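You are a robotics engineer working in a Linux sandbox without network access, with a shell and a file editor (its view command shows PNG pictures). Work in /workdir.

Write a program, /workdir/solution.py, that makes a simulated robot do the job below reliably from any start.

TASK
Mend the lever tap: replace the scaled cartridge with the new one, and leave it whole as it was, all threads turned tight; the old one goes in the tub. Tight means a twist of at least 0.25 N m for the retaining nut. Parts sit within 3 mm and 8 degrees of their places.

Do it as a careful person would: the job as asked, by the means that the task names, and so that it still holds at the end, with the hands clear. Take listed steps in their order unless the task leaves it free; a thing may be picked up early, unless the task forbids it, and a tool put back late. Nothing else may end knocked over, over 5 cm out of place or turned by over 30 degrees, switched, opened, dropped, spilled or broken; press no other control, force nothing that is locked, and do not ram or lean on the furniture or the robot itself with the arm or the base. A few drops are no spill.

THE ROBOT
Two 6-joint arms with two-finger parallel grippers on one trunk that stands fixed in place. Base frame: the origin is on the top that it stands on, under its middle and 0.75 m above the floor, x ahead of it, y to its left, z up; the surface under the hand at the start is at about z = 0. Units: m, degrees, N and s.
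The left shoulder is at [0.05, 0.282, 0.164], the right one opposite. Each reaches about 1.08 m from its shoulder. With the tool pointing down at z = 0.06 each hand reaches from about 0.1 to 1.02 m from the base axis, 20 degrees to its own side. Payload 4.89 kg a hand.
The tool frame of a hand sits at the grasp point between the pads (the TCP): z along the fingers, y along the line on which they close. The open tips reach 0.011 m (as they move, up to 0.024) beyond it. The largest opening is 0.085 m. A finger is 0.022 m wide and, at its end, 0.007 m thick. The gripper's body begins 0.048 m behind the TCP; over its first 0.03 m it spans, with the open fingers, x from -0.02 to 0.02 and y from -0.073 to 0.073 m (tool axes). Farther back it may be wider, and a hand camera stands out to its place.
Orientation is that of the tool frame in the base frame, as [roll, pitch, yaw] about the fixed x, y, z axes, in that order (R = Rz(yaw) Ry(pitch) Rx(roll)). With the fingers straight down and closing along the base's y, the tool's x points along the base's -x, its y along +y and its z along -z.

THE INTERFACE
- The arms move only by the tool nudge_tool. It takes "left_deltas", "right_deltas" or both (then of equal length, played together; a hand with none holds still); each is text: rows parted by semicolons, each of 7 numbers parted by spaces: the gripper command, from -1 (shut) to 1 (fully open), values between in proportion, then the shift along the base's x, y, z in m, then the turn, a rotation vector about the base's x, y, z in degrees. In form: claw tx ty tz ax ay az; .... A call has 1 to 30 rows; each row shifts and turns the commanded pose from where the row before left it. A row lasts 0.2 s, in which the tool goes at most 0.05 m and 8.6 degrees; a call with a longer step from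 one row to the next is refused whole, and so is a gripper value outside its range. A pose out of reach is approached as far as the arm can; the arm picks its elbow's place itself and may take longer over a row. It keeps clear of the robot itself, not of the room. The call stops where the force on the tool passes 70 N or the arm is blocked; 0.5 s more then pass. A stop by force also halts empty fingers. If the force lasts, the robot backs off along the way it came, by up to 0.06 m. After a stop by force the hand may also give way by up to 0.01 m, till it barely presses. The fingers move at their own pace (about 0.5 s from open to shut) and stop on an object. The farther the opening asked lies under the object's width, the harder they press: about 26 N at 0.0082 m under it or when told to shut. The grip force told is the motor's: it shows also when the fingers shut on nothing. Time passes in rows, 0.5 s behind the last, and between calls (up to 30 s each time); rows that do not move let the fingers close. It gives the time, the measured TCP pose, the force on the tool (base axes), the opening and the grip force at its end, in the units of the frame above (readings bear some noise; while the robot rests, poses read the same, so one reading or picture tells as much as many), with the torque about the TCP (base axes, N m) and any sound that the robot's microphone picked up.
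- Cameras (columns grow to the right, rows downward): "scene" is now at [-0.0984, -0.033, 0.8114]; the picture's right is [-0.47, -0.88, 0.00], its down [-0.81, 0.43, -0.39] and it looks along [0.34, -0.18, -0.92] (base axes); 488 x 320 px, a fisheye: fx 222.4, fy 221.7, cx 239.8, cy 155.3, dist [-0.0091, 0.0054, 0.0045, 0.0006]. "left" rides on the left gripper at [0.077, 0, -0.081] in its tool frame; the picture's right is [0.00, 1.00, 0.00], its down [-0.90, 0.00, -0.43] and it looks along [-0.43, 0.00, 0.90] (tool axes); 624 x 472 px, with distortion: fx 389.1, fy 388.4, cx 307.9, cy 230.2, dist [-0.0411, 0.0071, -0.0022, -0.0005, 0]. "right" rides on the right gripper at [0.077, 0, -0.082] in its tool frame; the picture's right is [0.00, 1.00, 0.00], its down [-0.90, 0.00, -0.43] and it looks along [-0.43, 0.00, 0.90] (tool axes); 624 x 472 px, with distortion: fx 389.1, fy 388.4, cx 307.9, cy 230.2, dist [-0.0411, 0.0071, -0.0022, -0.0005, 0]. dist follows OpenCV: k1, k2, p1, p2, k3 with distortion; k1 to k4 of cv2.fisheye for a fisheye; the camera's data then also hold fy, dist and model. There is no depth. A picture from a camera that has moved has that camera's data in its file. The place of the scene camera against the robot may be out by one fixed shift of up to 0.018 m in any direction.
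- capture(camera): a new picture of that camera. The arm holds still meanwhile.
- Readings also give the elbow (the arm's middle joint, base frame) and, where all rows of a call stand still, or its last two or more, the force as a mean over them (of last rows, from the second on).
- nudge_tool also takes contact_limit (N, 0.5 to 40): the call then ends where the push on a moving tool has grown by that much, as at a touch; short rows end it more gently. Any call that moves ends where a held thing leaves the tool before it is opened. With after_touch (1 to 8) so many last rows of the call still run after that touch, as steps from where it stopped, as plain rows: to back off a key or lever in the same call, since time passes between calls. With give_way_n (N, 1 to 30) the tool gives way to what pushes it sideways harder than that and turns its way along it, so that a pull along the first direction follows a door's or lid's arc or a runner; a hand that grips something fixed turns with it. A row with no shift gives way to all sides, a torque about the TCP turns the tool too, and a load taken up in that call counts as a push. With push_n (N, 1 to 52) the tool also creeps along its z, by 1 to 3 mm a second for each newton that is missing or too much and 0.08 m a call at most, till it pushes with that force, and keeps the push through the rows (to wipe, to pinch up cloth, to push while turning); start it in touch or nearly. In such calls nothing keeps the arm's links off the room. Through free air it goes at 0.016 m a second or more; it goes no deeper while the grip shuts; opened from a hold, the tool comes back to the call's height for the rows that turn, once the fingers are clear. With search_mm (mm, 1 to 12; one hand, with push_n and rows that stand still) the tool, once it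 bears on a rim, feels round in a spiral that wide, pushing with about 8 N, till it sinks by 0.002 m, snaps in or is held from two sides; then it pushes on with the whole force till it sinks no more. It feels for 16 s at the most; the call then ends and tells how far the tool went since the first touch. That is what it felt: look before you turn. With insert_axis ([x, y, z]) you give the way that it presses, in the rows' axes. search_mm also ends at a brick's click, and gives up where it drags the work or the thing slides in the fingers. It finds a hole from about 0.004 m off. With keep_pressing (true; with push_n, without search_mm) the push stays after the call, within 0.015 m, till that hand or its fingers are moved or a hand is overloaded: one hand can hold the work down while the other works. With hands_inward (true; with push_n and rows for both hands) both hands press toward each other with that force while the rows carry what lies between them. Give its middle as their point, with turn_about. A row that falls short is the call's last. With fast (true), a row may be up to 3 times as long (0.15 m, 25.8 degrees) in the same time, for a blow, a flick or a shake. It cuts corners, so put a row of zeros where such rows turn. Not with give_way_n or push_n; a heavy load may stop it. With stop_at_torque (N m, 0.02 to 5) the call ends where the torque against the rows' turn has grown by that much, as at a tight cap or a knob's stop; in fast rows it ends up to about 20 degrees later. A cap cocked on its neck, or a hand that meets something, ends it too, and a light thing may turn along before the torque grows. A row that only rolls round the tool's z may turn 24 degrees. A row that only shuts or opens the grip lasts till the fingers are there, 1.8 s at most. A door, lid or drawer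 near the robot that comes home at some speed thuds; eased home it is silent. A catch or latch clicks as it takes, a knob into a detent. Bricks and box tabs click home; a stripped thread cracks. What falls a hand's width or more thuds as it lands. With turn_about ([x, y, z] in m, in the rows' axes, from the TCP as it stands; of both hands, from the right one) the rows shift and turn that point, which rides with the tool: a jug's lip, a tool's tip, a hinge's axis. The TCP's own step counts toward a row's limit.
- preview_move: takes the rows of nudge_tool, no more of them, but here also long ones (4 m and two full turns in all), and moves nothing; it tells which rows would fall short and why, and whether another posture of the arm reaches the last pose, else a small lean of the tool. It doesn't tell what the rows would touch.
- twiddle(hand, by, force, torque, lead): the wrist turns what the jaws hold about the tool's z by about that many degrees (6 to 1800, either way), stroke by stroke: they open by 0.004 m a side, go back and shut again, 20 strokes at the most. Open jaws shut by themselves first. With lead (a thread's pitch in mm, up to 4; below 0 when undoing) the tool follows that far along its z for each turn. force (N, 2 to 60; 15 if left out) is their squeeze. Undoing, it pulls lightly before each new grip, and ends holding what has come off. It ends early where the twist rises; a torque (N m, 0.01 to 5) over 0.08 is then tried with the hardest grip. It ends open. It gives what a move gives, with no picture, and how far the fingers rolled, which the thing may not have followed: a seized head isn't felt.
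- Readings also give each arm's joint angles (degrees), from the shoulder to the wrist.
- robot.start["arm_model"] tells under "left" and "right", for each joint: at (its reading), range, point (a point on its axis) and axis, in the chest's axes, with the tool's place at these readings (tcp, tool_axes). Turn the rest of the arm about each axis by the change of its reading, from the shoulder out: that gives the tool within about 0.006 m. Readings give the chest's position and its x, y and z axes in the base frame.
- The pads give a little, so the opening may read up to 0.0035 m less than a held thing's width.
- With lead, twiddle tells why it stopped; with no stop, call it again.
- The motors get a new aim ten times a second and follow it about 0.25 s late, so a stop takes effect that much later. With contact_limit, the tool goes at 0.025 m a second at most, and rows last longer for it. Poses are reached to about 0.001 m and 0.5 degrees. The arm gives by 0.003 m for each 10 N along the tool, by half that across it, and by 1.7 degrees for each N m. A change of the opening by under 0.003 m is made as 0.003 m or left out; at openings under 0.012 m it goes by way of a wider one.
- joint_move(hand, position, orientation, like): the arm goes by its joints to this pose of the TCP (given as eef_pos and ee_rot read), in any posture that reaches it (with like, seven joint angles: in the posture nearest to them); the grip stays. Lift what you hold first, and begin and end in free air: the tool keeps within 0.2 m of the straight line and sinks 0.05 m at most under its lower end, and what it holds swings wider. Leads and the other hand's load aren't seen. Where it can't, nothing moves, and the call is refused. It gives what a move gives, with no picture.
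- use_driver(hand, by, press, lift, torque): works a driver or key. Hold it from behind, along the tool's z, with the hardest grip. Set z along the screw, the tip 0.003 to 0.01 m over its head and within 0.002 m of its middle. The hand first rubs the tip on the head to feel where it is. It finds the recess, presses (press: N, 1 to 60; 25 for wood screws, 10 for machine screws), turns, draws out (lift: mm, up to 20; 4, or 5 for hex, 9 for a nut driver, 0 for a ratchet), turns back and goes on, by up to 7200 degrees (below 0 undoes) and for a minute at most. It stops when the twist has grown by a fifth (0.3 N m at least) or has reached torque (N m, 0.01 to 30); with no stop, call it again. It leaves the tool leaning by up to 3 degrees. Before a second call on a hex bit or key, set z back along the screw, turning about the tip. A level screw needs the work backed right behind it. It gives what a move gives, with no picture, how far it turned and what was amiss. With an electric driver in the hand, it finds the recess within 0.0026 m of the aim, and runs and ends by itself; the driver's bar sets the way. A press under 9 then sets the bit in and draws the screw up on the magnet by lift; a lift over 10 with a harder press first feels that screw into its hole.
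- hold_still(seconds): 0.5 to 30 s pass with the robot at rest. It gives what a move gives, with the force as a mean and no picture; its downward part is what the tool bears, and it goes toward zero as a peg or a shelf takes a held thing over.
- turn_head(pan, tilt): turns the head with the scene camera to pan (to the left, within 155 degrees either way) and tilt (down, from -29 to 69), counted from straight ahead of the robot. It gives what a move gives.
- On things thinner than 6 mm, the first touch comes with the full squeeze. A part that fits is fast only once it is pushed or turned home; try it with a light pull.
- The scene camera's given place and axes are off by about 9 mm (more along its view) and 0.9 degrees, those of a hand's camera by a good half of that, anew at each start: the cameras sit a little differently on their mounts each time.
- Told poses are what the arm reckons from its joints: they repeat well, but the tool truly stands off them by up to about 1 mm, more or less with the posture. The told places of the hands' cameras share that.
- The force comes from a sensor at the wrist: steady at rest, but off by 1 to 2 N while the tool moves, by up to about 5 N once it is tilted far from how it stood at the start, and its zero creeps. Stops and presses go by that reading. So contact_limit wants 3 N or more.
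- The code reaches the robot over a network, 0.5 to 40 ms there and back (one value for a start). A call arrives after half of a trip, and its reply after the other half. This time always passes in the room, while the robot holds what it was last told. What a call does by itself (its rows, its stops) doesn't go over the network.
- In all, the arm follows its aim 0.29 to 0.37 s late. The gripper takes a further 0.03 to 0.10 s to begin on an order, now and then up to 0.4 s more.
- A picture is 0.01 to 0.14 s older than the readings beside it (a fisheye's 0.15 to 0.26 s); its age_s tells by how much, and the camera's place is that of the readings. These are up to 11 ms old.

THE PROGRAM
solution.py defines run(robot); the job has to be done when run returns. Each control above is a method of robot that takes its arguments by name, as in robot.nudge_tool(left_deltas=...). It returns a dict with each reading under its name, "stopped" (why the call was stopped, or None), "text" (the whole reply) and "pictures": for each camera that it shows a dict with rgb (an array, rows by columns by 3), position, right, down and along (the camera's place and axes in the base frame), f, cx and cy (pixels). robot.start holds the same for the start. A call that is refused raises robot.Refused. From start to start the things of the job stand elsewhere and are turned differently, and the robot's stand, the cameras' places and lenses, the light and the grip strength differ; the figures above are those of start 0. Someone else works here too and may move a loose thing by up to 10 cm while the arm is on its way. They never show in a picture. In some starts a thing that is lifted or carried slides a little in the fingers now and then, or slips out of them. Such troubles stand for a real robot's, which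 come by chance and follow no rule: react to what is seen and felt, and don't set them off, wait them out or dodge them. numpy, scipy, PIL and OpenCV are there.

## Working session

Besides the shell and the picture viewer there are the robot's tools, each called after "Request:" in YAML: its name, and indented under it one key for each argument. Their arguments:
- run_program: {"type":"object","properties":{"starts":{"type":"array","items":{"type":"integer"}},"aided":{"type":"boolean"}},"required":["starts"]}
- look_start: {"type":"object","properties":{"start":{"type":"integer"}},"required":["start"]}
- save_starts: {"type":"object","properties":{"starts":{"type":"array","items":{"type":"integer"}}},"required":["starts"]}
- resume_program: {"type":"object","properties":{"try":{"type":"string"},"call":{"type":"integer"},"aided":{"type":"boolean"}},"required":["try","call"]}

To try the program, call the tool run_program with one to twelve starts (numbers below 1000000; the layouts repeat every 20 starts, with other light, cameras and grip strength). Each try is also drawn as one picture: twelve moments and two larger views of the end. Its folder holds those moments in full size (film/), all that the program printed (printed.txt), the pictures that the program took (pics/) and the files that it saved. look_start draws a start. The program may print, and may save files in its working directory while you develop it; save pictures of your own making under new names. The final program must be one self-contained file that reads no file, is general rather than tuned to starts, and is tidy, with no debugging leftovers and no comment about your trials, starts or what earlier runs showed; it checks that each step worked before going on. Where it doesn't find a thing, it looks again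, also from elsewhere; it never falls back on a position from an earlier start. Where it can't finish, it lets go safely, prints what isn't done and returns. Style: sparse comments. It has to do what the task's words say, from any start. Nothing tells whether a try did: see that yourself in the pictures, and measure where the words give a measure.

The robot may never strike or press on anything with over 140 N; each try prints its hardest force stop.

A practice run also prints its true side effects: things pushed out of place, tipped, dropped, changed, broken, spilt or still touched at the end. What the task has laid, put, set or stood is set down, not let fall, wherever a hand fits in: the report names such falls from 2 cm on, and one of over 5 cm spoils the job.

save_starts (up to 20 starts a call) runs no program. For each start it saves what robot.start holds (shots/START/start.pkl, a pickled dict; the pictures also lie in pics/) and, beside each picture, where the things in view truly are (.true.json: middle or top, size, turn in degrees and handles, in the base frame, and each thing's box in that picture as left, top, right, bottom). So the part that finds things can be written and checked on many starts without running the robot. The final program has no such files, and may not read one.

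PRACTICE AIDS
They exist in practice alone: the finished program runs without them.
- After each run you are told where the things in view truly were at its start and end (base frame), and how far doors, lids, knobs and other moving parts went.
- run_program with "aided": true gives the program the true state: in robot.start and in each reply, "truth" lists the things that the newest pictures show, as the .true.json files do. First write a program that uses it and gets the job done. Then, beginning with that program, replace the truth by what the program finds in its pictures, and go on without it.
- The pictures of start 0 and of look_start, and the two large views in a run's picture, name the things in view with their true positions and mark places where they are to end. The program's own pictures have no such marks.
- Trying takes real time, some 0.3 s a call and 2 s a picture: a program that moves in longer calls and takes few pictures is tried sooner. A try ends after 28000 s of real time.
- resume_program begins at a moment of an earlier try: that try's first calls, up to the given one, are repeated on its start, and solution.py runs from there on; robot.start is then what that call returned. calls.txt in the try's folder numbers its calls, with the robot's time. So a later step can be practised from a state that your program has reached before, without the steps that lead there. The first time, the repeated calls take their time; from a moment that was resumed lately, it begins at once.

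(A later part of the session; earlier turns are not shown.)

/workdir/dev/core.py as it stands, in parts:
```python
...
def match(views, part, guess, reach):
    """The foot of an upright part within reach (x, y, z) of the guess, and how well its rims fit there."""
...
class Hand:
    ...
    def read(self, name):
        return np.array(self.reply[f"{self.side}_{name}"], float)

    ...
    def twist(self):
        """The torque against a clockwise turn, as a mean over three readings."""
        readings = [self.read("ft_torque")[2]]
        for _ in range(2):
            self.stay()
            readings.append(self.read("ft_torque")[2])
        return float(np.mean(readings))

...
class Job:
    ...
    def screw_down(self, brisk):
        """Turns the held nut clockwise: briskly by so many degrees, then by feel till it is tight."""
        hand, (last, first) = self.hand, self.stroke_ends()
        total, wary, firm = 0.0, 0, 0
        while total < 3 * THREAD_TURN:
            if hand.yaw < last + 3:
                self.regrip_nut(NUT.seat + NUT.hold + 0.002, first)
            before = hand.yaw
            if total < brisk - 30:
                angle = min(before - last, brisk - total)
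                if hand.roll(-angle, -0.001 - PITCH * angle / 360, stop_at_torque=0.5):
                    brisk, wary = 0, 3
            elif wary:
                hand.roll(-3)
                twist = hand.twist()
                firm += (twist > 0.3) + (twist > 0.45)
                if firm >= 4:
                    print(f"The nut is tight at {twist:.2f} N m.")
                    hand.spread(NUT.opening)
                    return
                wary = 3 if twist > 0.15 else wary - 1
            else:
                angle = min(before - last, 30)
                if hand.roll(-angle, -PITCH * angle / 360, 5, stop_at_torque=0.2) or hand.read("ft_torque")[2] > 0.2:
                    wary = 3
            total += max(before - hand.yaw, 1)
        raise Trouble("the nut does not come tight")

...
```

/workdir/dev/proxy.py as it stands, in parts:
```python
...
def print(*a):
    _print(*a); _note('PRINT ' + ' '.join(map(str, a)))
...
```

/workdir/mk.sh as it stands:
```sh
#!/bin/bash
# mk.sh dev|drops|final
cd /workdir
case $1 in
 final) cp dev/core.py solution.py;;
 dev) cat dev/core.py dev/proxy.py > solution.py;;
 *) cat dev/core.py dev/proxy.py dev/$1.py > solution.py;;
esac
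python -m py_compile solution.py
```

Request:
run_program:
  starts: [212,213,214,215,216,217,218,219,220,221,222,223]

```text
start 212: the program ran to its end; ended at 500 s after 343 calls; force stops 0; side effects: none; picture: runs/025_start212/film.png
truly, at the start (base frame, m): new cartridge middle [0.206, 0.126, 0.041], turned 174.0 degrees; shroud middle [0.26, 0.02, 0.094], turned -90.0 degrees; tap lever middle [0.229, 0.02, 0.124], turned -90.0 degrees; scrap tray top [0.22, -0.145, 0.009], turned -90.0 degrees; blue cold water paddle middle [0.45, 0.348, 0.2], turned to -0.0 degrees (shut 0.0, open 20.0); red hot water paddle middle [0.454, 0.451, 0.2], turned to -0.0 degrees (shut 0.0, open 20.0); bottle seat middle [0.613, 0.396, 0.353], turned -92.0 degrees; water dispenser middle [0.59, 0.397, 0.193], turned -92.0 degrees; leaflet middle [0.549, -0.208, 0.133], turned -96.0 degrees; drip tray grille middle [0.482, 0.401, 0.028], turned -92.0 degrees; drip tray middle [0.482, 0.401, 0.019], turned -92.0 degrees; grey and yellow cloth middle [0.573, 0.123, 0.011], its own corners [[0.491, 0.19, 0.003], [0.442, 0.195, 0.003], [0.55, 0.228, 0.003], [0.482, 0.155, 0.008]], 32% lying open; lever tap middle [0.236, 0.02, 0.048], turned -90.0 degrees; lever tap kit board middle [0.285, 0.02, 0.003], turned -90.0 degrees
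truly, at the end (base frame, m): shroud middle [0.261, 0.02, 0.094], turned -90.0 degrees; tap lever middle [0.23, 0.02, 0.124], turned -90.0 degrees; scaled cartridge middle [0.226, -0.122, 0.045], turned -90.0 degrees; scrap tray top [0.22, -0.145, 0.009], turned -90.0 degrees; lever tap middle [0.236, 0.02, 0.048], turned -90.0 degrees; lever tap kit board middle [0.285, 0.02, 0.003], turned -90.0 degrees; tub middle [0.22, -0.145, 0.02], turned -90.0 degrees; blue cold water paddle middle [0.45, 0.348, 0.2], turned to -0.0 degrees (shut 0.0, open 20.0); leaflet middle [0.549, -0.208, 0.133], turned -96.0 degrees; grey and yellow cloth middle [0.573, 0.123, 0.011], its own corners [[0.491, 0.19, 0.003], [0.442, 0.195, 0.003], [0.55, 0.228, 0.003], [0.482, 0.155, 0.008]], 32% lying open
truly, parts that move: blue cold water paddle turns from 0 (shut) to 20 (open) degrees: -0 at the start, -0 to -0 on the way, -0 at the end; red hot water paddle turns from 0 (shut) to 20 (open) degrees: -0 at the start, -0 to -0 on the way, -0 at the end
The nut is tight at 0.31 N m.
The tap is mended and the scaled cartridge is in the tub.

start 213: the program ran to its end; ended at 582 s after 379 calls; force stops 0; side effects: none; picture: runs/025_start213/film.png
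truly, at the start (base frame, m): new cartridge middle [0.273, 0.16, 0.041], turned -109.0 degrees; shroud middle [0.26, 0.02, 0.094], turned -90.0 degrees; tap lever middle [0.229, 0.02, 0.124], turned -90.0 degrees; scrap tray top [0.22, -0.145, 0.009], turned -90.0 degrees; dry dropping middle [0.502, 0.297, 0.386], turned -90.0 degrees; bottle seat middle [0.613, 0.396, 0.353], turned -92.0 degrees; blue cold water paddle middle [0.45, 0.348, 0.2], turned to -0.0 degrees (shut 0.0, open 20.0); water dispenser middle [0.59, 0.397, 0.193], turned -92.0 degrees; leaflet middle [0.558, -0.203, 0.133], turned -95.0 degrees; red hot water paddle middle [0.454, 0.451, 0.2], turned to -0.0 degrees (shut 0.0, open 20.0); grey and yellow cloth middle [0.573, 0.123, 0.011], its own corners [[0.491, 0.19, 0.003], [0.442, 0.195, 0.003], [0.55, 0.228, 0.003], [0.482, 0.155, 0.008]], 32% lying open; drip tray grille middle [0.482, 0.402, 0.028], turned -92.0 degrees; drip tray middle [0.482, 0.402, 0.019], turned -92.0 degrees
truly, at the end (base frame, m): shroud middle [0.26, 0.021, 0.094], turned -90.0 degrees; tap lever middle [0.23, 0.021, 0.124], turned -91.0 degrees; scaled cartridge middle [0.225, -0.122, 0.045], turned -90.0 degrees; scrap tray top [0.22, -0.145, 0.009], turned -90.0 degrees; lever tap middle [0.236, 0.021, 0.048], turned -90.0 degrees; lever tap kit board middle [0.285, 0.02, 0.003], turned -90.0 degrees; dry dropping middle [0.502, 0.297, 0.386], turned -90.0 degrees; tub middle [0.22, -0.145, 0.02], turned -90.0 degrees; blue cold water paddle middle [0.45, 0.348, 0.2], turned to -0.0 degrees (shut 0.0, open 20.0); leaflet middle [0.558, -0.203, 0.133], turned -95.0 degrees; grey and yellow cloth middle [0.573, 0.123, 0.011], its own corners [[0.491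, 0.19, 0.003], [0.442, 0.195, 0.003], [0.55, 0.228, 0.003], [0.482, 0.155, 0.008]], 32% lying open
truly, parts that move: blue cold water paddle turns from 0 (shut) to 20 (open) degrees: -0 at the start, -0 to -0 on the way, -0 at the end; red hot water paddle turns from 0 (shut) to 20 (open) degrees: -0 at the start, -0 to -0 on the way, -0 at the end; left window handle turns from 0 (shut) to 90 (open) degrees: 0 at the start, 0 to 0 on the way, 0 at the end
The nut is tight at 0.59 N m.
Trying again: the shroud has slid in the fingers
The tap is mended and the scaled cartridge is in the tub.

start 214: the program ran to its end; ended at 502 s after 352 calls; force stops 0; side effects: none; picture: runs/025_start214/film.png
truly, at the start (base frame, m): new cartridge middle [0.259, 0.132, 0.041], turned -73.0 degrees; shroud middle [0.26, 0.02, 0.094], turned -90.0 degrees; tap lever middle [0.229, 0.02, 0.124], turned -90.0 degrees; scrap tray top [0.22, -0.145, 0.009], turned -90.0 degrees; blue cold water paddle middle [0.45, 0.348, 0.2], turned to -0.0 degrees (shut 0.0, open 20.0); bottle seat middle [0.613, 0.396, 0.353], turned -92.0 degrees; red hot water paddle middle [0.454, 0.451, 0.2], turned to -0.0 degrees (shut 0.0, open 20.0); water dispenser middle [0.59, 0.397, 0.193], turned -92.0 degrees; leaflet middle [0.583, -0.222, 0.133], turned -78.0 degrees; drip tray grille middle [0.482, 0.402, 0.028], turned -92.0 degrees; drip tray middle [0.482, 0.402, 0.019], turned -92.0 degrees; grey and yellow cloth middle [0.573, 0.123, 0.011], its own corners [[0.491, 0.19, 0.003], [0.442, 0.195, 0.003], [0.55, 0.228, 0.003], [0.482, 0.155, 0.008]], 32% lying open; lever tap middle [0.235, 0.02, 0.048], turned -90.0 degrees; lever tap kit board middle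 [0.285, 0.02, 0.003], turned -90.0 degrees
truly, at the end (base frame, m): shroud middle [0.26, 0.021, 0.094], turned -90.0 degrees; tap lever middle [0.23, 0.022, 0.124], turned -91.0 degrees; scaled cartridge middle [0.227, -0.121, 0.045], turned -90.0 degrees; scrap tray top [0.22, -0.144, 0.009], turned -90.0 degrees; lever tap middle [0.236, 0.021, 0.048], turned -90.0 degrees; lever tap kit board middle [0.285, 0.02, 0.003], turned -90.0 degrees; tub middle [0.22, -0.144, 0.02], turned -90.0 degrees; blue cold water paddle middle [0.45, 0.348, 0.2], turned to -0.0 degrees (shut 0.0, open 20.0); grey and yellow cloth middle [0.573, 0.123, 0.011], its own corners [[0.491, 0.19, 0.003], [0.442, 0.195, 0.003], [0.55, 0.228, 0.003], [0.482, 0.155, 0.008]], 32% lying open
truly, parts that move: blue cold water paddle turns from 0 (shut) to 20 (open) degrees: -0 at the start, -0 to -0 on the way, -0 at the end; red hot water paddle turns from 0 (shut) to 20 (open) degrees: -0 at the start, -0 to -0 on the way, -0 at the end
The nut is tight at 0.55 N m.
The tap is mended and the scaled cartridge is in the tub.

start 215: the program ran to its end; ended at 529 s after 352 calls; force stops 0; side effects: none; picture: runs/025_start215/film.png
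truly, at the start (base frame, m): new cartridge middle [0.187, 0.159, 0.041], turned -177.0 degrees; shroud middle [0.26, 0.02, 0.094], turned -90.0 degrees; tap lever middle [0.229, 0.02, 0.124], turned -90.0 degrees; scrap tray top [0.22, -0.145, 0.009], turned -90.0 degrees; blue cold water paddle middle [0.45, 0.348, 0.2], turned to -0.0 degrees (shut 0.0, open 20.0); red hot water paddle middle [0.454, 0.451, 0.2], turned to -0.0 degrees (shut 0.0, open 20.0); water dispenser middle [0.59, 0.397, 0.193], turned -92.0 degrees; leaflet middle [0.537, -0.314, 0.133], turned -91.0 degrees; drip tray grille middle [0.482, 0.401, 0.028], turned -92.0 degrees; drip tray middle [0.482, 0.401, 0.019], turned -92.0 degrees; grey and yellow cloth middle [0.573, 0.123, 0.011], its own corners [[0.491, 0.19, 0.003], [0.442, 0.195, 0.003], [0.55, 0.228, 0.003], [0.482, 0.155, 0.008]], 32% lying open; lever tap middle [0.236, 0.02, 0.048], turned -90.0 degrees; lever tap kit board middle [0.285, 0.02, 0.003], turned -90.0 degrees
truly, at the end (base frame, m): shroud middle [0.26, 0.02, 0.094], turned -90.0 degrees; tap lever middle [0.229, 0.02, 0.124], turned -91.0 degrees; scaled cartridge middle [0.224, -0.123, 0.045], turned -90.0 degrees; scrap tray top [0.22, -0.145, 0.009], turned -90.0 degrees; lever tap middle [0.235, 0.02, 0.048], turned -90.0 degrees; lever tap kit board middle [0.285, 0.02, 0.003], turned -90.0 degrees; tub middle [0.22, -0.145, 0.02], turned -90.0 degrees; blue cold water paddle middle [0.45, 0.348, 0.2], turned to -0.0 degrees (shut 0.0, open 20.0); grey and yellow cloth middle [0.573, 0.123, 0.011], its own corners [[0.491, 0.19, 0.003], [0.442, 0.195, 0.003], [0.55, 0.228, 0.003], [0.482, 0.155, 0.008]], 32% lying open
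truly, parts that move: blue cold water paddle turns from 0 (shut) to 20 (open) degrees: -0 at the start, -0 to -0 on the way, -0 at the end; red hot water paddle turns from 0 (shut) to 20 (open) degrees: -0 at the start, -0 to -0 on the way, -0 at the end
The nut is tight at 0.47 N m.
The tap is mended and the scaled cartridge is in the tub.

start 216: the program ran to its end; ended at 504 s after 341 calls; force stops 0; side effects: none; picture: runs/025_start216/film.png
truly, at the start (base frame, m): new cartridge middle [0.182, 0.15, 0.041], turned 108.0 degrees; shroud middle [0.21, 0.02, 0.094], turned -90.0 degrees; tap lever middle [0.179, 0.02, 0.124], turned -90.0 degrees; scrap tray top [0.17, -0.145, 0.009], turned -90.0 degrees; blue cold water paddle middle [0.4, 0.348, 0.2], turned to -0.0 degrees (shut 0.0, open 20.0); bottle seat middle [0.563, 0.396, 0.353], turned -92.0 degrees; red hot water paddle middle [0.404, 0.451, 0.2], turned to -0.0 degrees (shut 0.0, open 20.0); water dispenser middle [0.54, 0.397, 0.193], turned -92.0 degrees; leaflet middle [0.516, -0.239, 0.133], turned -83.0 degrees; drip tray grille middle [0.432, 0.402, 0.028], turned -92.0 degrees; lever tap middle [0.185, 0.02, 0.048], turned -90.0 degrees; grey and yellow cloth middle [0.523, 0.123, 0.011], its own corners [[0.441, 0.19, 0.003], [0.392, 0.195, 0.003], [0.5, 0.228, 0.003], [0.432, 0.155, 0.008]], 32% lying open; drip tray middle [0.432, 0.402, 0.019], turned -92.0 degrees; lever tap kit board middle [0.235, 0.02, 0.003], turned -90.0 degrees
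truly, at the end (base frame, m): new cartridge middle [0.208, 0.02, 0.089], turned -91.0 degrees; shroud middle [0.209, 0.02, 0.094], turned -90.0 degrees; tap lever middle [0.179, 0.02, 0.124], turned -90.0 degrees; scaled cartridge middle [0.177, -0.123, 0.045], turned -90.0 degrees; scrap tray top [0.17, -0.145, 0.009], turned -90.0 degrees; lever tap middle [0.185, 0.02, 0.048], turned -90.0 degrees; lever tap kit board middle [0.235, 0.02, 0.003], turned -90.0 degrees; tub middle [0.17, -0.145, 0.02], turned -90.0 degrees; blue cold water paddle middle [0.4, 0.348, 0.2], turned to -0.0 degrees (shut 0.0, open 20.0); grey and yellow cloth middle [0.523, 0.123, 0.011], its own corners [[0.441, 0.19, 0.003], [0.392, 0.195, 0.003], [0.5, 0.228, 0.003], [0.432, 0.155, 0.008]], 32% lying open
truly, parts that move: blue cold water paddle turns from 0 (shut) to 20 (open) degrees: -0 at the start, -0 to -0 on the way, -0 at the end; red hot water paddle turns from 0 (shut) to 20 (open) degrees: -0 at the start, -0 to -0 on the way, -0 at the end
The nut is tight at 0.62 N m.
The tap is mended and the scaled cartridge is in the tub.

start 217: the program ran to its end; ended at 499 s after 341 calls; force stops 0; side effects: none; picture: runs/025_start217/film.png
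truly, at the start (base frame, m): new cartridge middle [0.192, 0.248, 0.041], turned -42.0 degrees; shroud middle [0.21, 0.07, 0.094], turned -90.0 degrees; tap lever middle [0.18, 0.07, 0.124], turned -90.0 degrees; scrap tray top [0.17, -0.095, 0.009], turned -90.0 degrees; blue cold water paddle middle [0.4, 0.398, 0.2], turned to -0.0 degrees (shut 0.0, open 20.0); red hot water paddle middle [0.404, 0.501, 0.2], turned to -0.0 degrees (shut 0.0, open 20.0); bottle seat middle [0.563, 0.446, 0.353], turned -92.0 degrees; water dispenser middle [0.54, 0.447, 0.193], turned -92.0 degrees; drip tray grille middle [0.432, 0.451, 0.028], turned -92.0 degrees; leaflet middle [0.539, -0.169, 0.133], turned -93.0 degrees; drip tray middle [0.432, 0.451, 0.019], turned -92.0 degrees; grey and yellow cloth middle [0.523, 0.173, 0.011], its own corners [[0.441, 0.24, 0.003], [0.392, 0.245, 0.003], [0.5, 0.278, 0.003], [0.432, 0.205, 0.008]], 32% lying open; lever tap middle [0.186, 0.07, 0.048], turned -90.0 degrees; lever tap kit board middle [0.235, 0.07, 0.003], turned -90.0 degrees
truly, at the end (base frame, m): new cartridge middle [0.207, 0.07, 0.089], turned -91.0 degrees; shroud middle [0.21, 0.07, 0.094], turned -90.0 degrees; tap lever middle [0.179, 0.07, 0.124], turned -90.0 degrees; scaled cartridge middle [0.178, -0.074, 0.045], turned -91.0 degrees; scrap tray top [0.17, -0.095, 0.009], turned -90.0 degrees; lever tap middle [0.185, 0.07, 0.048], turned -90.0 degrees; lever tap kit board middle [0.235, 0.07, 0.003], turned -90.0 degrees; tub middle [0.17, -0.095, 0.02], turned -90.0 degrees; blue cold water paddle middle [0.4, 0.398, 0.2], turned to -0.0 degrees (shut 0.0, open 20.0); grey and yellow cloth middle [0.523, 0.173, 0.011], its own corners [[0.441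, 0.24, 0.003], [0.392, 0.245, 0.003], [0.5, 0.278, 0.003], [0.432, 0.205, 0.008]], 32% lying open
truly, parts that move: blue cold water paddle turns from 0 (shut) to 20 (open) degrees: -0 at the start, -0 to -0 on the way, -0 at the end; red hot water paddle turns from 0 (shut) to 20 (open) degrees: -0 at the start, -0 to -0 on the way, -0 at the end
The nut is tight at 0.73 N m.
The tap is mended and the scaled cartridge is in the tub.

start 218: the program ran to its end; ended at 604 s after 405 calls; force stops 0; side effects: none; picture: runs/025_start218/film.png
truly, at the start (base frame, m): new cartridge middle [0.215, 0.134, 0.041], turned 143.0 degrees; shroud middle [0.26, 0.02, 0.094], turned -90.0 degrees; tap lever middle [0.229, 0.02, 0.124], turned -90.0 degrees; scrap tray top [0.22, -0.145, 0.009], turned -90.0 degrees; blue cold water paddle middle [0.45, 0.348, 0.2], turned to -0.0 degrees (shut 0.0, open 20.0); bottle seat middle [0.613, 0.396, 0.353], turned -92.0 degrees; red hot water paddle middle [0.454, 0.451, 0.2], turned to -0.0 degrees (shut 0.0, open 20.0); water dispenser middle [0.59, 0.397, 0.193], turned -92.0 degrees; leaflet middle [0.543, -0.233, 0.133], turned -92.0 degrees; drip tray grille middle [0.482, 0.401, 0.028], turned -92.0 degrees; grey and yellow cloth middle [0.573, 0.123, 0.011], its own corners [[0.491, 0.19, 0.003], [0.442, 0.195, 0.003], [0.55, 0.228, 0.003], [0.482, 0.155, 0.008]], 32% lying open; drip tray middle [0.482, 0.401, 0.019], turned -92.0 degrees; lever tap middle [0.236, 0.02, 0.048], turned -90.0 degrees; lever tap kit board middle [0.285, 0.02, 0.003], turned -90.0 degrees
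truly, at the end (base frame, m): shroud middle [0.26, 0.02, 0.094], turned -90.0 degrees; tap lever middle [0.23, 0.02, 0.124], turned -90.0 degrees; scaled cartridge middle [0.227, -0.124, 0.045], turned -90.0 degrees; scrap tray top [0.22, -0.145, 0.009], turned -90.0 degrees; lever tap middle [0.236, 0.02, 0.048], turned -90.0 degrees; lever tap kit board middle [0.285, 0.02, 0.003], turned -90.0 degrees; tub middle [0.22, -0.145, 0.02], turned -90.0 degrees; blue cold water paddle middle [0.45, 0.348, 0.2], turned to -0.0 degrees (shut 0.0, open 20.0); leaflet middle [0.543, -0.233, 0.133], turned -92.0 degrees; grey and yellow cloth middle [0.573, 0.123, 0.011], its own corners [[0.491, 0.19, 0.003], [0.442, 0.195, 0.003], [0.55, 0.228, 0.003], [0.482, 0.155, 0.008]], 32% lying open
truly, parts that move: blue cold water paddle turns from 0 (shut) to 20 (open) degrees: -0 at the start, -0 to -0 on the way, -0 at the end; red hot water paddle turns from 0 (shut) to 20 (open) degrees: -0 at the start, -0 to -0 on the way, -0 at the end
Trying again: stopped in row 13 (right hand): the held thing left the tool; the commanded pose is now the measured one
The nut is tight at 0.49 N m.
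The tap is mended and the scaled cartridge is in the tub.

start 219: the program ran to its end; ended at 552 s after 389 calls; force stops 0; side effects: none; picture: runs/025_start219/film.png
truly, at the start (base frame, m): new cartridge middle [0.189, 0.14, 0.041], turned -17.0 degrees; shroud middle [0.21, 0.02, 0.094], turned -90.0 degrees; tap lever middle [0.179, 0.02, 0.124], turned -90.0 degrees; scrap tray top [0.17, -0.145, 0.009], turned -90.0 degrees; blue cold water paddle middle [0.4, 0.348, 0.2], turned to -0.0 degrees (shut 0.0, open 20.0); leaflet middle [0.523, -0.237, 0.133], turned -87.0 degrees; red hot water paddle middle [0.404, 0.451, 0.2], turned to -0.0 degrees (shut 0.0, open 20.0); water dispenser middle [0.54, 0.397, 0.193], turned -92.0 degrees; grey and yellow cloth middle [0.523, 0.123, 0.011], its own corners [[0.441, 0.19, 0.003], [0.392, 0.195, 0.003], [0.5, 0.228, 0.003], [0.432, 0.155, 0.008]], 32% lying open; lever tap middle [0.186, 0.02, 0.048], turned -90.0 degrees; lever tap kit board middle [0.235, 0.02, 0.003], turned -90.0 degrees; drip tray grille middle [0.432, 0.401, 0.028], turned -92.0 degrees; drip tray middle [0.432, 0.401, 0.019], turned -92.0 degrees
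truly, at the end (base frame, m): shroud middle [0.21, 0.02, 0.094], turned -90.0 degrees; tap lever middle [0.18, 0.02, 0.124], turned -90.0 degrees; scaled cartridge middle [0.176, -0.122, 0.045], turned -90.0 degrees; scrap tray top [0.17, -0.145, 0.009], turned -90.0 degrees; lever tap middle [0.186, 0.021, 0.048], turned -90.0 degrees; lever tap kit board middle [0.235, 0.02, 0.003], turned -90.0 degrees; tub middle [0.17, -0.145, 0.02], turned -90.0 degrees; blue cold water paddle middle [0.4, 0.348, 0.2], turned to -0.0 degrees (shut 0.0, open 20.0); grey and yellow cloth middle [0.523, 0.123, 0.011], its own corners [[0.441, 0.19, 0.003], [0.392, 0.195, 0.003], [0.5, 0.228, 0.003], [0.432, 0.155, 0.008]], 32% lying open
truly, parts that move: blue cold water paddle turns from 0 (shut) to 20 (open) degrees: -0 at the start, -0 to -0 on the way, -0 at the end; red hot water paddle turns from 0 (shut) to 20 (open) degrees: -0 at the start, -0 to -0 on the way, -0 at the end
The nut is tight at 0.51 N m.
Trying again: stopped in row 3 (right hand): the held thing left the tool; the commanded pose is now the measured one
The tap is mended and the scaled cartridge is in the tub.

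start 220: the program ran to its end; ended at 520 s after 352 calls; force stops 0; side effects: none; picture: runs/025_start220/film.png
truly, at the start (base frame, m): new cartridge middle [0.212, 0.178, 0.041], turned -21.0 degrees; shroud middle [0.26, 0.02, 0.094], turned -90.0 degrees; tap lever middle [0.229, 0.02, 0.124], turned -90.0 degrees; scrap tray top [0.22, -0.145, 0.009], turned -90.0 degrees; blue cold water paddle middle [0.45, 0.348, 0.2], turned to -0.0 degrees (shut 0.0, open 20.0); red hot water paddle middle [0.454, 0.451, 0.2], turned to -0.0 degrees (shut 0.0, open 20.0); bottle seat middle [0.613, 0.396, 0.353], turned -92.0 degrees; water dispenser middle [0.59, 0.397, 0.193], turned -92.0 degrees; leaflet middle [0.567, -0.266, 0.133], turned -102.0 degrees; drip tray grille middle [0.482, 0.401, 0.028], turned -92.0 degrees; drip tray middle [0.482, 0.401, 0.019], turned -92.0 degrees; grey and yellow cloth middle [0.573, 0.123, 0.011], its own corners [[0.491, 0.19, 0.003], [0.442, 0.195, 0.003], [0.55, 0.228, 0.003], [0.482, 0.155, 0.008]], 32% lying open; lever tap middle [0.236, 0.02, 0.048], turned -90.0 degrees; lever tap kit board middle [0.285, 0.02, 0.003], turned -90.0 degrees
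truly, at the end (base frame, m): shroud middle [0.26, 0.02, 0.094], turned -90.0 degrees; tap lever middle [0.23, 0.02, 0.124], turned -91.0 degrees; scaled cartridge middle [0.227, -0.124, 0.045], turned -90.0 degrees; scrap tray top [0.22, -0.145, 0.009], turned -90.0 degrees; lever tap middle [0.236, 0.02, 0.048], turned -90.0 degrees; lever tap kit board middle [0.285, 0.02, 0.003], turned -90.0 degrees; tub middle [0.22, -0.145, 0.02], turned -90.0 degrees; blue cold water paddle middle [0.45, 0.348, 0.2], turned to -0.0 degrees (shut 0.0, open 20.0); grey and yellow cloth middle [0.573, 0.123, 0.011], its own corners [[0.491, 0.19, 0.003], [0.442, 0.195, 0.003], [0.55, 0.228, 0.003], [0.482, 0.155, 0.008]], 32% lying open
truly, parts that move: blue cold water paddle turns from 0 (shut) to 20 (open) degrees: -0 at the start, -0 to -0 on the way, -0 at the end; red hot water paddle turns from 0 (shut) to 20 (open) degrees: -0 at the start, -0 to -0 on the way, -0 at the end
The nut is tight at 0.53 N m.
The tap is mended and the scaled cartridge is in the tub.

start 221: the program ran to its end; ended at 554 s after 373 calls; force stops 0; side effects: none; picture: runs/025_start221/film.png
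truly, at the start (base frame, m): new cartridge middle [0.2, 0.165, 0.041], turned -102.0 degrees; shroud middle [0.26, 0.02, 0.094], turned -90.0 degrees; tap lever middle [0.229, 0.02, 0.124], turned -90.0 degrees; scrap tray top [0.22, -0.145, 0.009], turned -90.0 degrees; blue cold water paddle middle [0.45, 0.348, 0.2], turned to -0.0 degrees (shut 0.0, open 20.0); red hot water paddle middle [0.454, 0.451, 0.2], turned to -0.0 degrees (shut 0.0, open 20.0); water dispenser middle [0.59, 0.397, 0.193], turned -92.0 degrees; leaflet middle [0.573, -0.282, 0.133], turned -84.0 degrees; drip tray grille middle [0.482, 0.401, 0.028], turned -92.0 degrees; drip tray middle [0.482, 0.401, 0.019], turned -92.0 degrees; grey and yellow cloth middle [0.573, 0.123, 0.011], its own corners [[0.491, 0.19, 0.003], [0.442, 0.195, 0.003], [0.55, 0.228, 0.003], [0.482, 0.155, 0.008]], 32% lying open; lever tap middle [0.236, 0.02, 0.048], turned -90.0 degrees; lever tap kit board middle [0.285, 0.02, 0.003], turned -90.0 degrees
truly, at the end (base frame, m): shroud middle [0.26, 0.02, 0.094], turned -90.0 degrees; tap lever middle [0.229, 0.02, 0.124], turned -90.0 degrees; scaled cartridge middle [0.225, -0.124, 0.045], turned -90.0 degrees; scrap tray top [0.22, -0.145, 0.009], turned -90.0 degrees; lever tap middle [0.235, 0.02, 0.048], turned -90.0 degrees; lever tap kit board middle [0.285, 0.02, 0.003], turned -90.0 degrees; tub middle [0.22, -0.145, 0.02], turned -90.0 degrees; blue cold water paddle middle [0.45, 0.348, 0.2], turned to -0.0 degrees (shut 0.0, open 20.0); grey and yellow cloth middle [0.573, 0.123, 0.011], its own corners [[0.491, 0.19, 0.003], [0.442, 0.195, 0.003], [0.55, 0.228, 0.003], [0.482, 0.155, 0.008]], 32% lying open
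truly, parts that move: blue cold water paddle turns from 0 (shut) to 20 (open) degrees: -0 at the start, -0 to -0 on the way, -0 at the end; red hot water paddle turns from 0 (shut) to 20 (open) degrees: -0 at the start, -0 to -0 on the way, -0 at the end
The nut is tight at 0.52 N m.
Trying again: the shroud has slid in the fingers
The tap is mended and the scaled cartridge is in the tub.

start 222: the program ran to its end; ended at 584 s after 401 calls; force stops 0; side effects: none; picture: runs/025_start222/film.png
truly, at the start (base frame, m): new cartridge middle [0.216, 0.147, 0.041], turned 96.0 degrees; shroud middle [0.26, 0.02, 0.094], turned -90.0 degrees; tap lever middle [0.229, 0.02, 0.124], turned -90.0 degrees; scrap tray top [0.22, -0.145, 0.009], turned -90.0 degrees; blue cold water paddle middle [0.45, 0.348, 0.2], turned to -0.0 degrees (shut 0.0, open 20.0); red hot water paddle middle [0.454, 0.451, 0.2], turned to -0.0 degrees (shut 0.0, open 20.0); bottle seat middle [0.613, 0.396, 0.353], turned -92.0 degrees; leaflet middle [0.552, -0.224, 0.133], turned -90.0 degrees; water dispenser middle [0.59, 0.397, 0.193], turned -92.0 degrees; drip tray grille middle [0.482, 0.402, 0.028], turned -92.0 degrees; drip tray middle [0.482, 0.402, 0.019], turned -92.0 degrees; grey and yellow cloth middle [0.573, 0.123, 0.011], its own corners [[0.491, 0.19, 0.003], [0.442, 0.195, 0.003], [0.55, 0.228, 0.003], [0.482, 0.155, 0.008]], 32% lying open; lever tap middle [0.235, 0.02, 0.048], turned -90.0 degrees; lever tap kit board middle [0.285, 0.02, 0.003], turned -90.0 degrees
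truly, at the end (base frame, m): shroud middle [0.26, 0.02, 0.094], turned -90.0 degrees; tap lever middle [0.23, 0.021, 0.124], turned -91.0 degrees; scaled cartridge middle [0.227, -0.122, 0.045], turned -89.0 degrees; scrap tray top [0.22, -0.145, 0.009], turned -90.0 degrees; lever tap middle [0.236, 0.02, 0.048], turned -90.0 degrees; lever tap kit board middle [0.285, 0.02, 0.003], turned -90.0 degrees; tub middle [0.22, -0.145, 0.02], turned -90.0 degrees; blue cold water paddle middle [0.45, 0.348, 0.2], turned to -0.0 degrees (shut 0.0, open 20.0); leaflet middle [0.552, -0.224, 0.133], turned -90.0 degrees; grey and yellow cloth middle [0.573, 0.123, 0.011], its own corners [[0.491, 0.19, 0.003], [0.442, 0.195, 0.003], [0.55, 0.228, 0.003], [0.482, 0.155, 0.008]], 32% lying open
truly, parts that move: blue cold water paddle turns from 0 (shut) to 20 (open) degrees: -0 at the start, -0 to -0 on the way, -0 at the end; red hot water paddle turns from 0 (shut) to 20 (open) degrees: -0 at the start, -0 to -0 on the way, -0 at the end
Trying again: stopped in row 5 (right hand): the held thing left the tool; the commanded pose is now the measured one
The nut is tight at 0.50 N m.
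The tap is mended and the scaled cartridge is in the tub.

start 223: the program ran to its end; ended at 546 s after 359 calls; force stops 0; side effects: none; picture: runs/025_start223/film.png
truly, at the start (base frame, m): new cartridge middle [0.144, 0.155, 0.041], turned 145.0 degrees; shroud middle [0.21, 0.02, 0.094], turned -90.0 degrees; tap lever middle [0.179, 0.02, 0.124], turned -90.0 degrees; scrap tray top [0.17, -0.145, 0.009], turned -90.0 degrees; bottle seat middle [0.563, 0.396, 0.353], turned -92.0 degrees; blue cold water paddle middle [0.4, 0.348, 0.2], turned to -0.0 degrees (shut 0.0, open 20.0); red hot water paddle middle [0.404, 0.451, 0.2], turned to -0.0 degrees (shut 0.0, open 20.0); water dispenser middle [0.54, 0.397, 0.193], turned -92.0 degrees; leaflet middle [0.51, -0.24, 0.133], turned -90.0 degrees; drip tray grille middle [0.432, 0.401, 0.028], turned -92.0 degrees; grey and yellow cloth middle [0.523, 0.123, 0.011], its own corners [[0.441, 0.19, 0.003], [0.392, 0.195, 0.003], [0.5, 0.228, 0.003], [0.432, 0.155, 0.008]], 32% lying open; drip tray middle [0.432, 0.401, 0.019], turned -92.0 degrees
truly, at the end (base frame, m): shroud middle [0.209, 0.02, 0.094], turned -90.0 degrees; tap lever middle [0.179, 0.021, 0.124], turned -91.0 degrees; scaled cartridge middle [0.173, -0.123, 0.045], turned -90.0 degrees; scrap tray top [0.17, -0.145, 0.009], turned -90.0 degrees; lever tap middle [0.185, 0.02, 0.048], turned -90.0 degrees; lever tap kit board middle [0.235, 0.02, 0.003], turned -90.0 degrees; tub middle [0.17, -0.145, 0.02], turned -90.0 degrees; blue cold water paddle middle [0.4, 0.348, 0.2], turned to -0.0 degrees (shut 0.0, open 20.0); grey and yellow cloth middle [0.523, 0.123, 0.011], its own corners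 [[0.441, 0.19, 0.003], [0.392, 0.195, 0.003], [0.5, 0.228, 0.003], [0.432, 0.155, 0.008]], 32% lying open; leaflet middle [0.51, -0.24, 0.133], turned -90.0 degrees
truly, parts that move: blue cold water paddle turns from 0 (shut) to 20 (open) degrees: -0 at the start, -0 to -0 on the way, -0 at the end; red hot water paddle turns from 0 (shut) to 20 (open) degrees: -0 at the start, -0 to -0 on the way, -0 at the end
The nut is tight at 0.55 N m.
The tap is mended and the scaled cartridge is in the tub.
```

```bash
cd /workdir && cat > dev/tq.py <<'E'
import glob,re,sys
for d in sorted(glob.glob(sys.argv[1])):
    try: L=open(d+'/log.txt').read().splitlines()
    except: continue
    S=[l for l in L if re.match(r'\d+ r ',l) and 'screw_down' in l]
    if not S: continue
    tot=0; prev=None; out=[]; cur=None
    for l in S:
        y=float(re.search(r' y=(\S+)',l).group(1)); T=float(re.search(r'Tz=(\S+)',l).group(1))
        w=l.split()[3]
        if w.startswith('roll<screw_down'):
            if prev is not None: tot+=prev-y
            cur=[tot,[T],'!' if 'STOP' in l else '']; out.append(cur)
        elif 'twist' in w: cur[1].append(T)
        elif w.startswith('roll<regrip'): out.append([tot,None,''])
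        prev=y
    print(d[-12:],' '.join('|' if t is None else f"{a:.0f}:{sum(t)/len(t):.2f}{s}{'' if len(t)>1 else '~'}" for a,t,s in out[-int(sys.argv[2]):]))
E
python dev/tq.py 'runs/02[1-3]_start*' 12; grep -n "" runs/025_start212/calls.txt | sed -n 255,295p | cut -d: -f2 | awk '{printf "%s:%s%s ", $1,$2, ($4=="capture"?"C":"")}'
```

```text
021_start154 1049:-0.03~ 1079:0.04~ 1109:0.00~ 1119:-0.21!~ 1121:0.16 1123:0.28 1126:0.36 1128:0.41 1131:0.32 1134:0.24 1137:0.21 1140:0.47
021_start155 1050:0.04~ 1080:0.05~ 1110:0.07~ 1120:-0.26!~ 1121:0.26 1124:0.39 1127:0.34 1130:0.33 1132:0.30 1135:0.26 1138:0.22 1141:0.46
021_start156 931:0.05~ 961:-0.04~ 991:-0.04~ 1021:-0.03~ 1051:0.03~ 1081:-0.04~ 1111:0.06~ 1120:-0.25!~ 1122:0.13 1125:0.39 1127:0.44 1130:0.51
021_start157 1140:0.06~ 1170:0.06~ 1200:0.03~ | 1230:-0.01~ 1260:0.04~ 1290:0.09~ 1301:-0.21!~ 1302:0.28 1305:0.40 1307:0.49 1310:0.36
021_start158 1170:0.06~ 1200:0.07~ | 1230:-0.01~ 1260:0.06~ 1290:0.02~ 1320:0.06~ 1350:0.03~ 1371:-0.23!~ 1373:0.34 1375:0.40 1377:0.50
021_start160 930:0.02~ 960:-0.01~ 990:0.02~ 1020:0.00~ 1050:-0.03~ 1080:0.02~ 1110:-0.06~ 1120:-0.26!~ 1121:0.16 1124:0.32 1126:0.49 1129:0.54
021_start161 | 1229:0.02~ 1259:0.00~ 1273:-0.26!~ 1275:0.24 1277:0.31 1280:0.33 1283:0.32 1286:0.29 1289:0.22 1291:0.21 1294:0.53
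021_start163 1139:-0.02~ 1169:0.05~ 1199:0.05~ | 1229:-0.02~ 1259:0.04~ 1289:0.02~ 1318:-0.22!~ 1320:0.21 1322:0.13 1325:0.47 1327:0.51
021_start164 1049:0.04~ 1080:0.04~ 1110:-0.01~ 1139:0.01~ 1169:-0.02~ 1199:0.04~ | 1229:0.06~ 1242:-0.33!~ 1244:0.32 1246:0.46 1249:0.59
022_start166 960:0.04~ 990:0.03~ 1020:0.02~ 1050:0.04~ 1080:-0.05~ 1110:0.06~ 1121:-0.25!~ 1123:0.26 1126:0.34 1128:0.42 1131:0.33 1134:0.34
022_start168 | 1229:-0.02~ 1259:-0.01~ 1289:-0.04~ 1319:-0.02~ 1335:-0.22!~ 1337:0.01 1339:0.11 1342:0.29 1344:0.10 1346:0.62 1348:0.92
022_start169 1050:-0.06~ 1080:0.02~ 1110:-0.03~ 1118:-0.20!~ 1120:0.18 1123:0.27 1126:0.33 1129:0.31 1131:0.30 1134:0.24 1137:0.20 1139:0.46
022_start171 1020:0.00~ 1050:-0.01~ 1080:-0.03~ 1110:-0.06~ 1118:-0.22!~ 1120:0.16 1122:0.27 1125:0.24 1128:0.22 1130:0.37 1133:0.45 1135:0.60
022_start172 1050:-0.07~ 1080:0.02~ 1110:-0.04~ 1117:-0.22!~ 1119:0.12 1122:0.27 1125:0.37 1128:0.31 1131:0.27 1133:0.22 1136:0.16 1139:0.51
022_start177 | 1230:0.05~ 1260:0.04~ 1290:0.05~ 1320:0.02~ 1333:-0.21!~ 1335:0.10 1337:0.04 1340:0.22 1342:0.30 1344:0.51 1346:0.69
023_start179 960:0.05~ 990:0.01~ 1020:0.06~ 1050:0.07~ 1080:0.04~ 1110:-0.01~ 1117:-0.14!~ 1120:0.17 1123:0.25 1125:0.31 1128:0.38 1130:0.49
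023_start182 931:0.06~ 960:0.05~ 990:0.03~ 1021:0.05~ 1051:0.03~ 1081:0.05~ 1111:-0.03~ 1119:-0.22!~ 1121:0.23 1124:0.35 1127:0.47 1129:0.48
023_start183 990:0.03~ 1020:-0.03~ 1050:0.00~ 1080:0.01~ 1110:0.07~ 1118:-0.23!~ 1120:0.17 1122:0.26 1125:0.36 1128:0.39 1130:0.43 1133:0.51
023_start184 1261:0.05~ 1291:0.04~ 1321:-0.04!~ 1323:0.07 1325:0.08 1328:0.21 1331:0.33 1333:0.19 1336:0.16 1339:0.09 1341:0.37 1344:0.55
023_start185 | 930:0.06~ 961:0.03~ 990:0.03~ 1020:0.02~ 1051:-0.02~ 1080:0.04~ 1110:0.09~ 1122:-0.34!~ 1124:0.32 1126:0.37 1128:0.51
023_start186 931:0.05~ 961:0.07~ 991:0.04~ 1021:-0.02~ 1051:0.03~ 1081:-0.02~ 1111:-0.03~ 1118:-0.20!~ 1120:0.20 1123:0.30 1126:0.44 1128:0.48
023_start187 930:0.03~ 961:0.03~ 991:0.03~ 1021:0.03~ 1051:0.01~ 1081:0.03~ 1111:0.06~ 1121:-0.30!~ 1122:0.28 1125:0.38 1128:0.48 1130:0.40
023_start188 1020:-0.02~ 1051:0.03~ 1081:0.02~ 1110:0.08~ 1121:-0.28!~ 1122:0.24 1125:0.34 1128:0.30 1131:0.22 1134:0.18 1136:0.43 1138:0.57
023_start189 1260:0.03~ 1290:0.02~ 1311:-0.19!~ 1313:0.13 1316:0.26 1318:0.33 1321:0.25 1324:0.12 1327:0.04 1329:0.43 1332:0.43 1334:0.51
255:380.9 256:382.8 257:384.7 258:386.5 259:388.4 260:390.3 261:392.1 262:394.0 263:395.2 264:396.1 265:397.0 266:397.8 267:398.7 268:399.6 269:400.4 270:401.3 271:402.2 272:403.0 273:403.9 274:404.8 275:405.6 276:406.5 277:407.4 278:408.2 279:409.3 280:413.4 281:413.4C 282:414.9 283:414.9C 284:416.2 285:418.2 286:418.3C 287:419.2 288:420.3 289:421.1 290:423.8 291:425.3 292:426.4 293:427.9 294:427.9C 295:431.6 
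```

```bash
cd /workdir && cat dev/landings.py | head -40; python dev/landings.py 'runs/0[12]*_start*' | cut -c1-150 | wc -l; python dev/landings.py 'runs/0[12]*_start*' | cut -c1-150 | head -12
```

```text
import glob,re,sys
short={'levlev':'lev','shrshr':'shr','retnut':'nut','thrrin':'ring','newcar':'new','scacar':'old'}
for f in sorted(glob.glob(sys.argv[1]+'/log.txt')):
    L=open(f).read().split('\n'); tap=None
    for i,l in enumerate(L):
        if l.startswith('PRINT Trying again') and ('practice drop' in l or 'left the tool' in l or 'left the fingers' in l):
            prev=next(x for x in L[i::-1] if re.match(r'\d+ r',x)); w=prev.split(); part=short[w[4]]
            p=np=[float(x) for x in re.search(r'p=(\S+) (\S+) (\S+)',prev).groups()]
            nx=next((x for x in L[i:] if x.startswith('  #')),'')
            m=re.search(r' '+part+r'\((\S+) (\S+) (.*?)\)',nx); t=re.search(r' tap\((\S+) (\S+)',nx)
            tx,ty=(int(t[1])+25,int(t[2])) if t else (0,0)
            print(f[-16:-8],'real' if 'left the' in l else 'mine',part,w[3][-28:],f'hand({p[0]-tx:.0f} {p[1]-ty:.0f} {p[2]:.0f})', nx.split()[0], f'-> ({int(m[1])-tx} {int(m[2])-ty} {m[3]})' if m else 'unseen')
187
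start100 real shr rise<press_home<put_on hand(-1 -0 164) #47 -> (0 0 f79 y0)
start100 real shr rise<press_home<put_on hand(0 0 154) #51 -> (0 0 f79 y0)
start100 real shr rise<press_home<put_on hand(-1 0 151) #55 -> (-1 0 f79 y0)
start117 real shr rise<press_home<put_on hand(0 -0 158) #47 -> (0 0 f79 y0)
start117 real shr rise<press_home<put_on hand(-1 0 150) #51 -> (0 0 f79 y0)
start117 real shr rise<press_home<put_on hand(-1 -0 146) #55 -> (0 0 f79 y1)
start125 real nut follow<travel<insert<put_on hand(47 -105 84) #41 -> (53 -114 f5 y217)
start122 mine nut low<travel<put_down<take_off hand(6 -14 179) #21 -> (0 0 f88 y53)
start122 real nut <roll<unscrew<fetch<take_off hand(0 -0 112) #25 -> (0 0 f87 y48)
start127 mine lev low<travel<put_down<take_off hand(102 -221 76) #15 -> (44 -164 f5 y0 T5)
start127 mine shr low<travel<put_down<take_off hand(88 -111 105) #21 -> (60 -75 f2 y-2 T14)
start132 real lev low<travel<put_down<take_off hand(67 -143 116) #15 -> (48 -94 f5 y-7)
```

```bash
cd /workdir && python dev/landings.py 'runs/0[12]*_start*' > v/land.txt; python - <<'E'
import re,collections
rows=[]
for l in open('/workdir/v/land.txt'):
    if 'press_home' in l: continue
    w=l.split(); m=re.search(r'-> \((\S+) (\S+) f(\S+)',l); h=re.search(r'hand\((\S+) (\S+) (\S+)\)',l)
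    if not m: print('unseen',l.strip()[:90]); continue
    x,y=int(m[1]),int(m[2]); rows.append((w[2],x,y))
    if x<-125 or x>150 or abs(y)>280: print('far   ',l.strip()[:110])
print(collections.Counter(r[0] for r in rows),len(rows))
E
```

```text
far    start135 mine lev low<travel<put_down<take_off hand(27 -59 163) #15 -> (-144 -16 f-9 y-1 T173)
unseen start150 mine ring avel<carry<put_down<take_off hand(55 40 115) #32 unseen
far    start172 mine lev avel<carry<put_down<take_off hand(57 -34 164) #16 -> (-128 -62 f-9 y90 T175)
far    start174 mine lev avel<carry<put_down<take_off hand(58 -34 164) #15 -> (185 -95 f-26 y95 T46)
far    start178 mine old <travel<carry<put_down<scrap hand(-29 -135 137) #50 -> (-195 -25 f-7 y258 T90)
far    start181 mine lev avel<carry<put_down<take_off hand(58 -34 165) #15 -> (-215 -89 f0 y25)
Counter({'lev': 49, 'nut': 30, 'ring': 29, 'shr': 25, 'new': 25, 'old': 22}) 180
```

```bash
cd /workdir && python - <<'E'
s=open('dev/core.py').read()
def rep(a,b,n=1):
    global s
    assert s.count(a)==n,(a,s.count(a))
    s=s.replace(a,b)
rep("        total, wary, firm = 0.0, 0, 0\n","        total, wary, twists = 0.0, 0, []\n")
rep('''                twist = hand.twist()
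                firm += (twist > 0.3) + (twist > 0.45)
                if firm >= 4:
                    print(f"The nut is tight at {twist:.2f} N m.")
''','''                twists.append(hand.twist())
                if sum((twist > 0.3) + (twist > 0.45) for twist in twists) >= 4:
                    print(f"The nut is tight at {max(twists):.2f} N m.")
''')
rep("wary = 3 if twist > 0.15 else wary - 1","wary = 3 if twists[-1] > 0.15 else wary - 1")
open('dev/core.py','w').write(s)
E
./mk.sh final; grep -n -A28 "def screw_down" solution.py; awk 'length>120' solution.py
```

```text
1098:    def screw_down(self, brisk):
1099-        """Turns the held nut clockwise: briskly by so many degrees, then by feel till it is tight."""
1100-        hand, (last, first) = self.hand, self.stroke_ends()
1101-        total, wary, twists = 0.0, 0, []
1102-        while total < 3 * THREAD_TURN:
1103-            if hand.yaw < last + 3:
1104-                self.regrip_nut(NUT.seat + NUT.hold + 0.002, first)
1105-            before = hand.yaw
1106-            if total < brisk - 30:
1107-                angle = min(before - last, brisk - total)
1108-                if hand.roll(-angle, -0.001 - PITCH * angle / 360, stop_at_torque=0.5):
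1109-                    brisk, wary = 0, 3
1110-            elif wary:
1111-                hand.roll(-3)
1112-                twists.append(hand.twist())
1113-                if sum((twist > 0.3) + (twist > 0.45) for twist in twists) >= 4:
1114-                    print(f"The nut is tight at {max(twists):.2f} N m.")
1115-                    hand.spread(NUT.opening)
1116-                    return
1117-                wary = 3 if twists[-1] > 0.15 else wary - 1
1118-            else:
1119-                angle = min(before - last, 30)
1120-                if hand.roll(-angle, -PITCH * angle / 360, 5, stop_at_torque=0.2) or hand.read("ft_torque")[2] > 0.2:
1121-                    wary = 3
1122-            total += max(before - hand.yaw, 1)
1123-        raise Trouble("the nut does not come tight")
1124-
1125-    def fetch(self, part):
1126-        """Takes a part that was just sighted, frees it if it is on the tap, and lifts it clear."""
```

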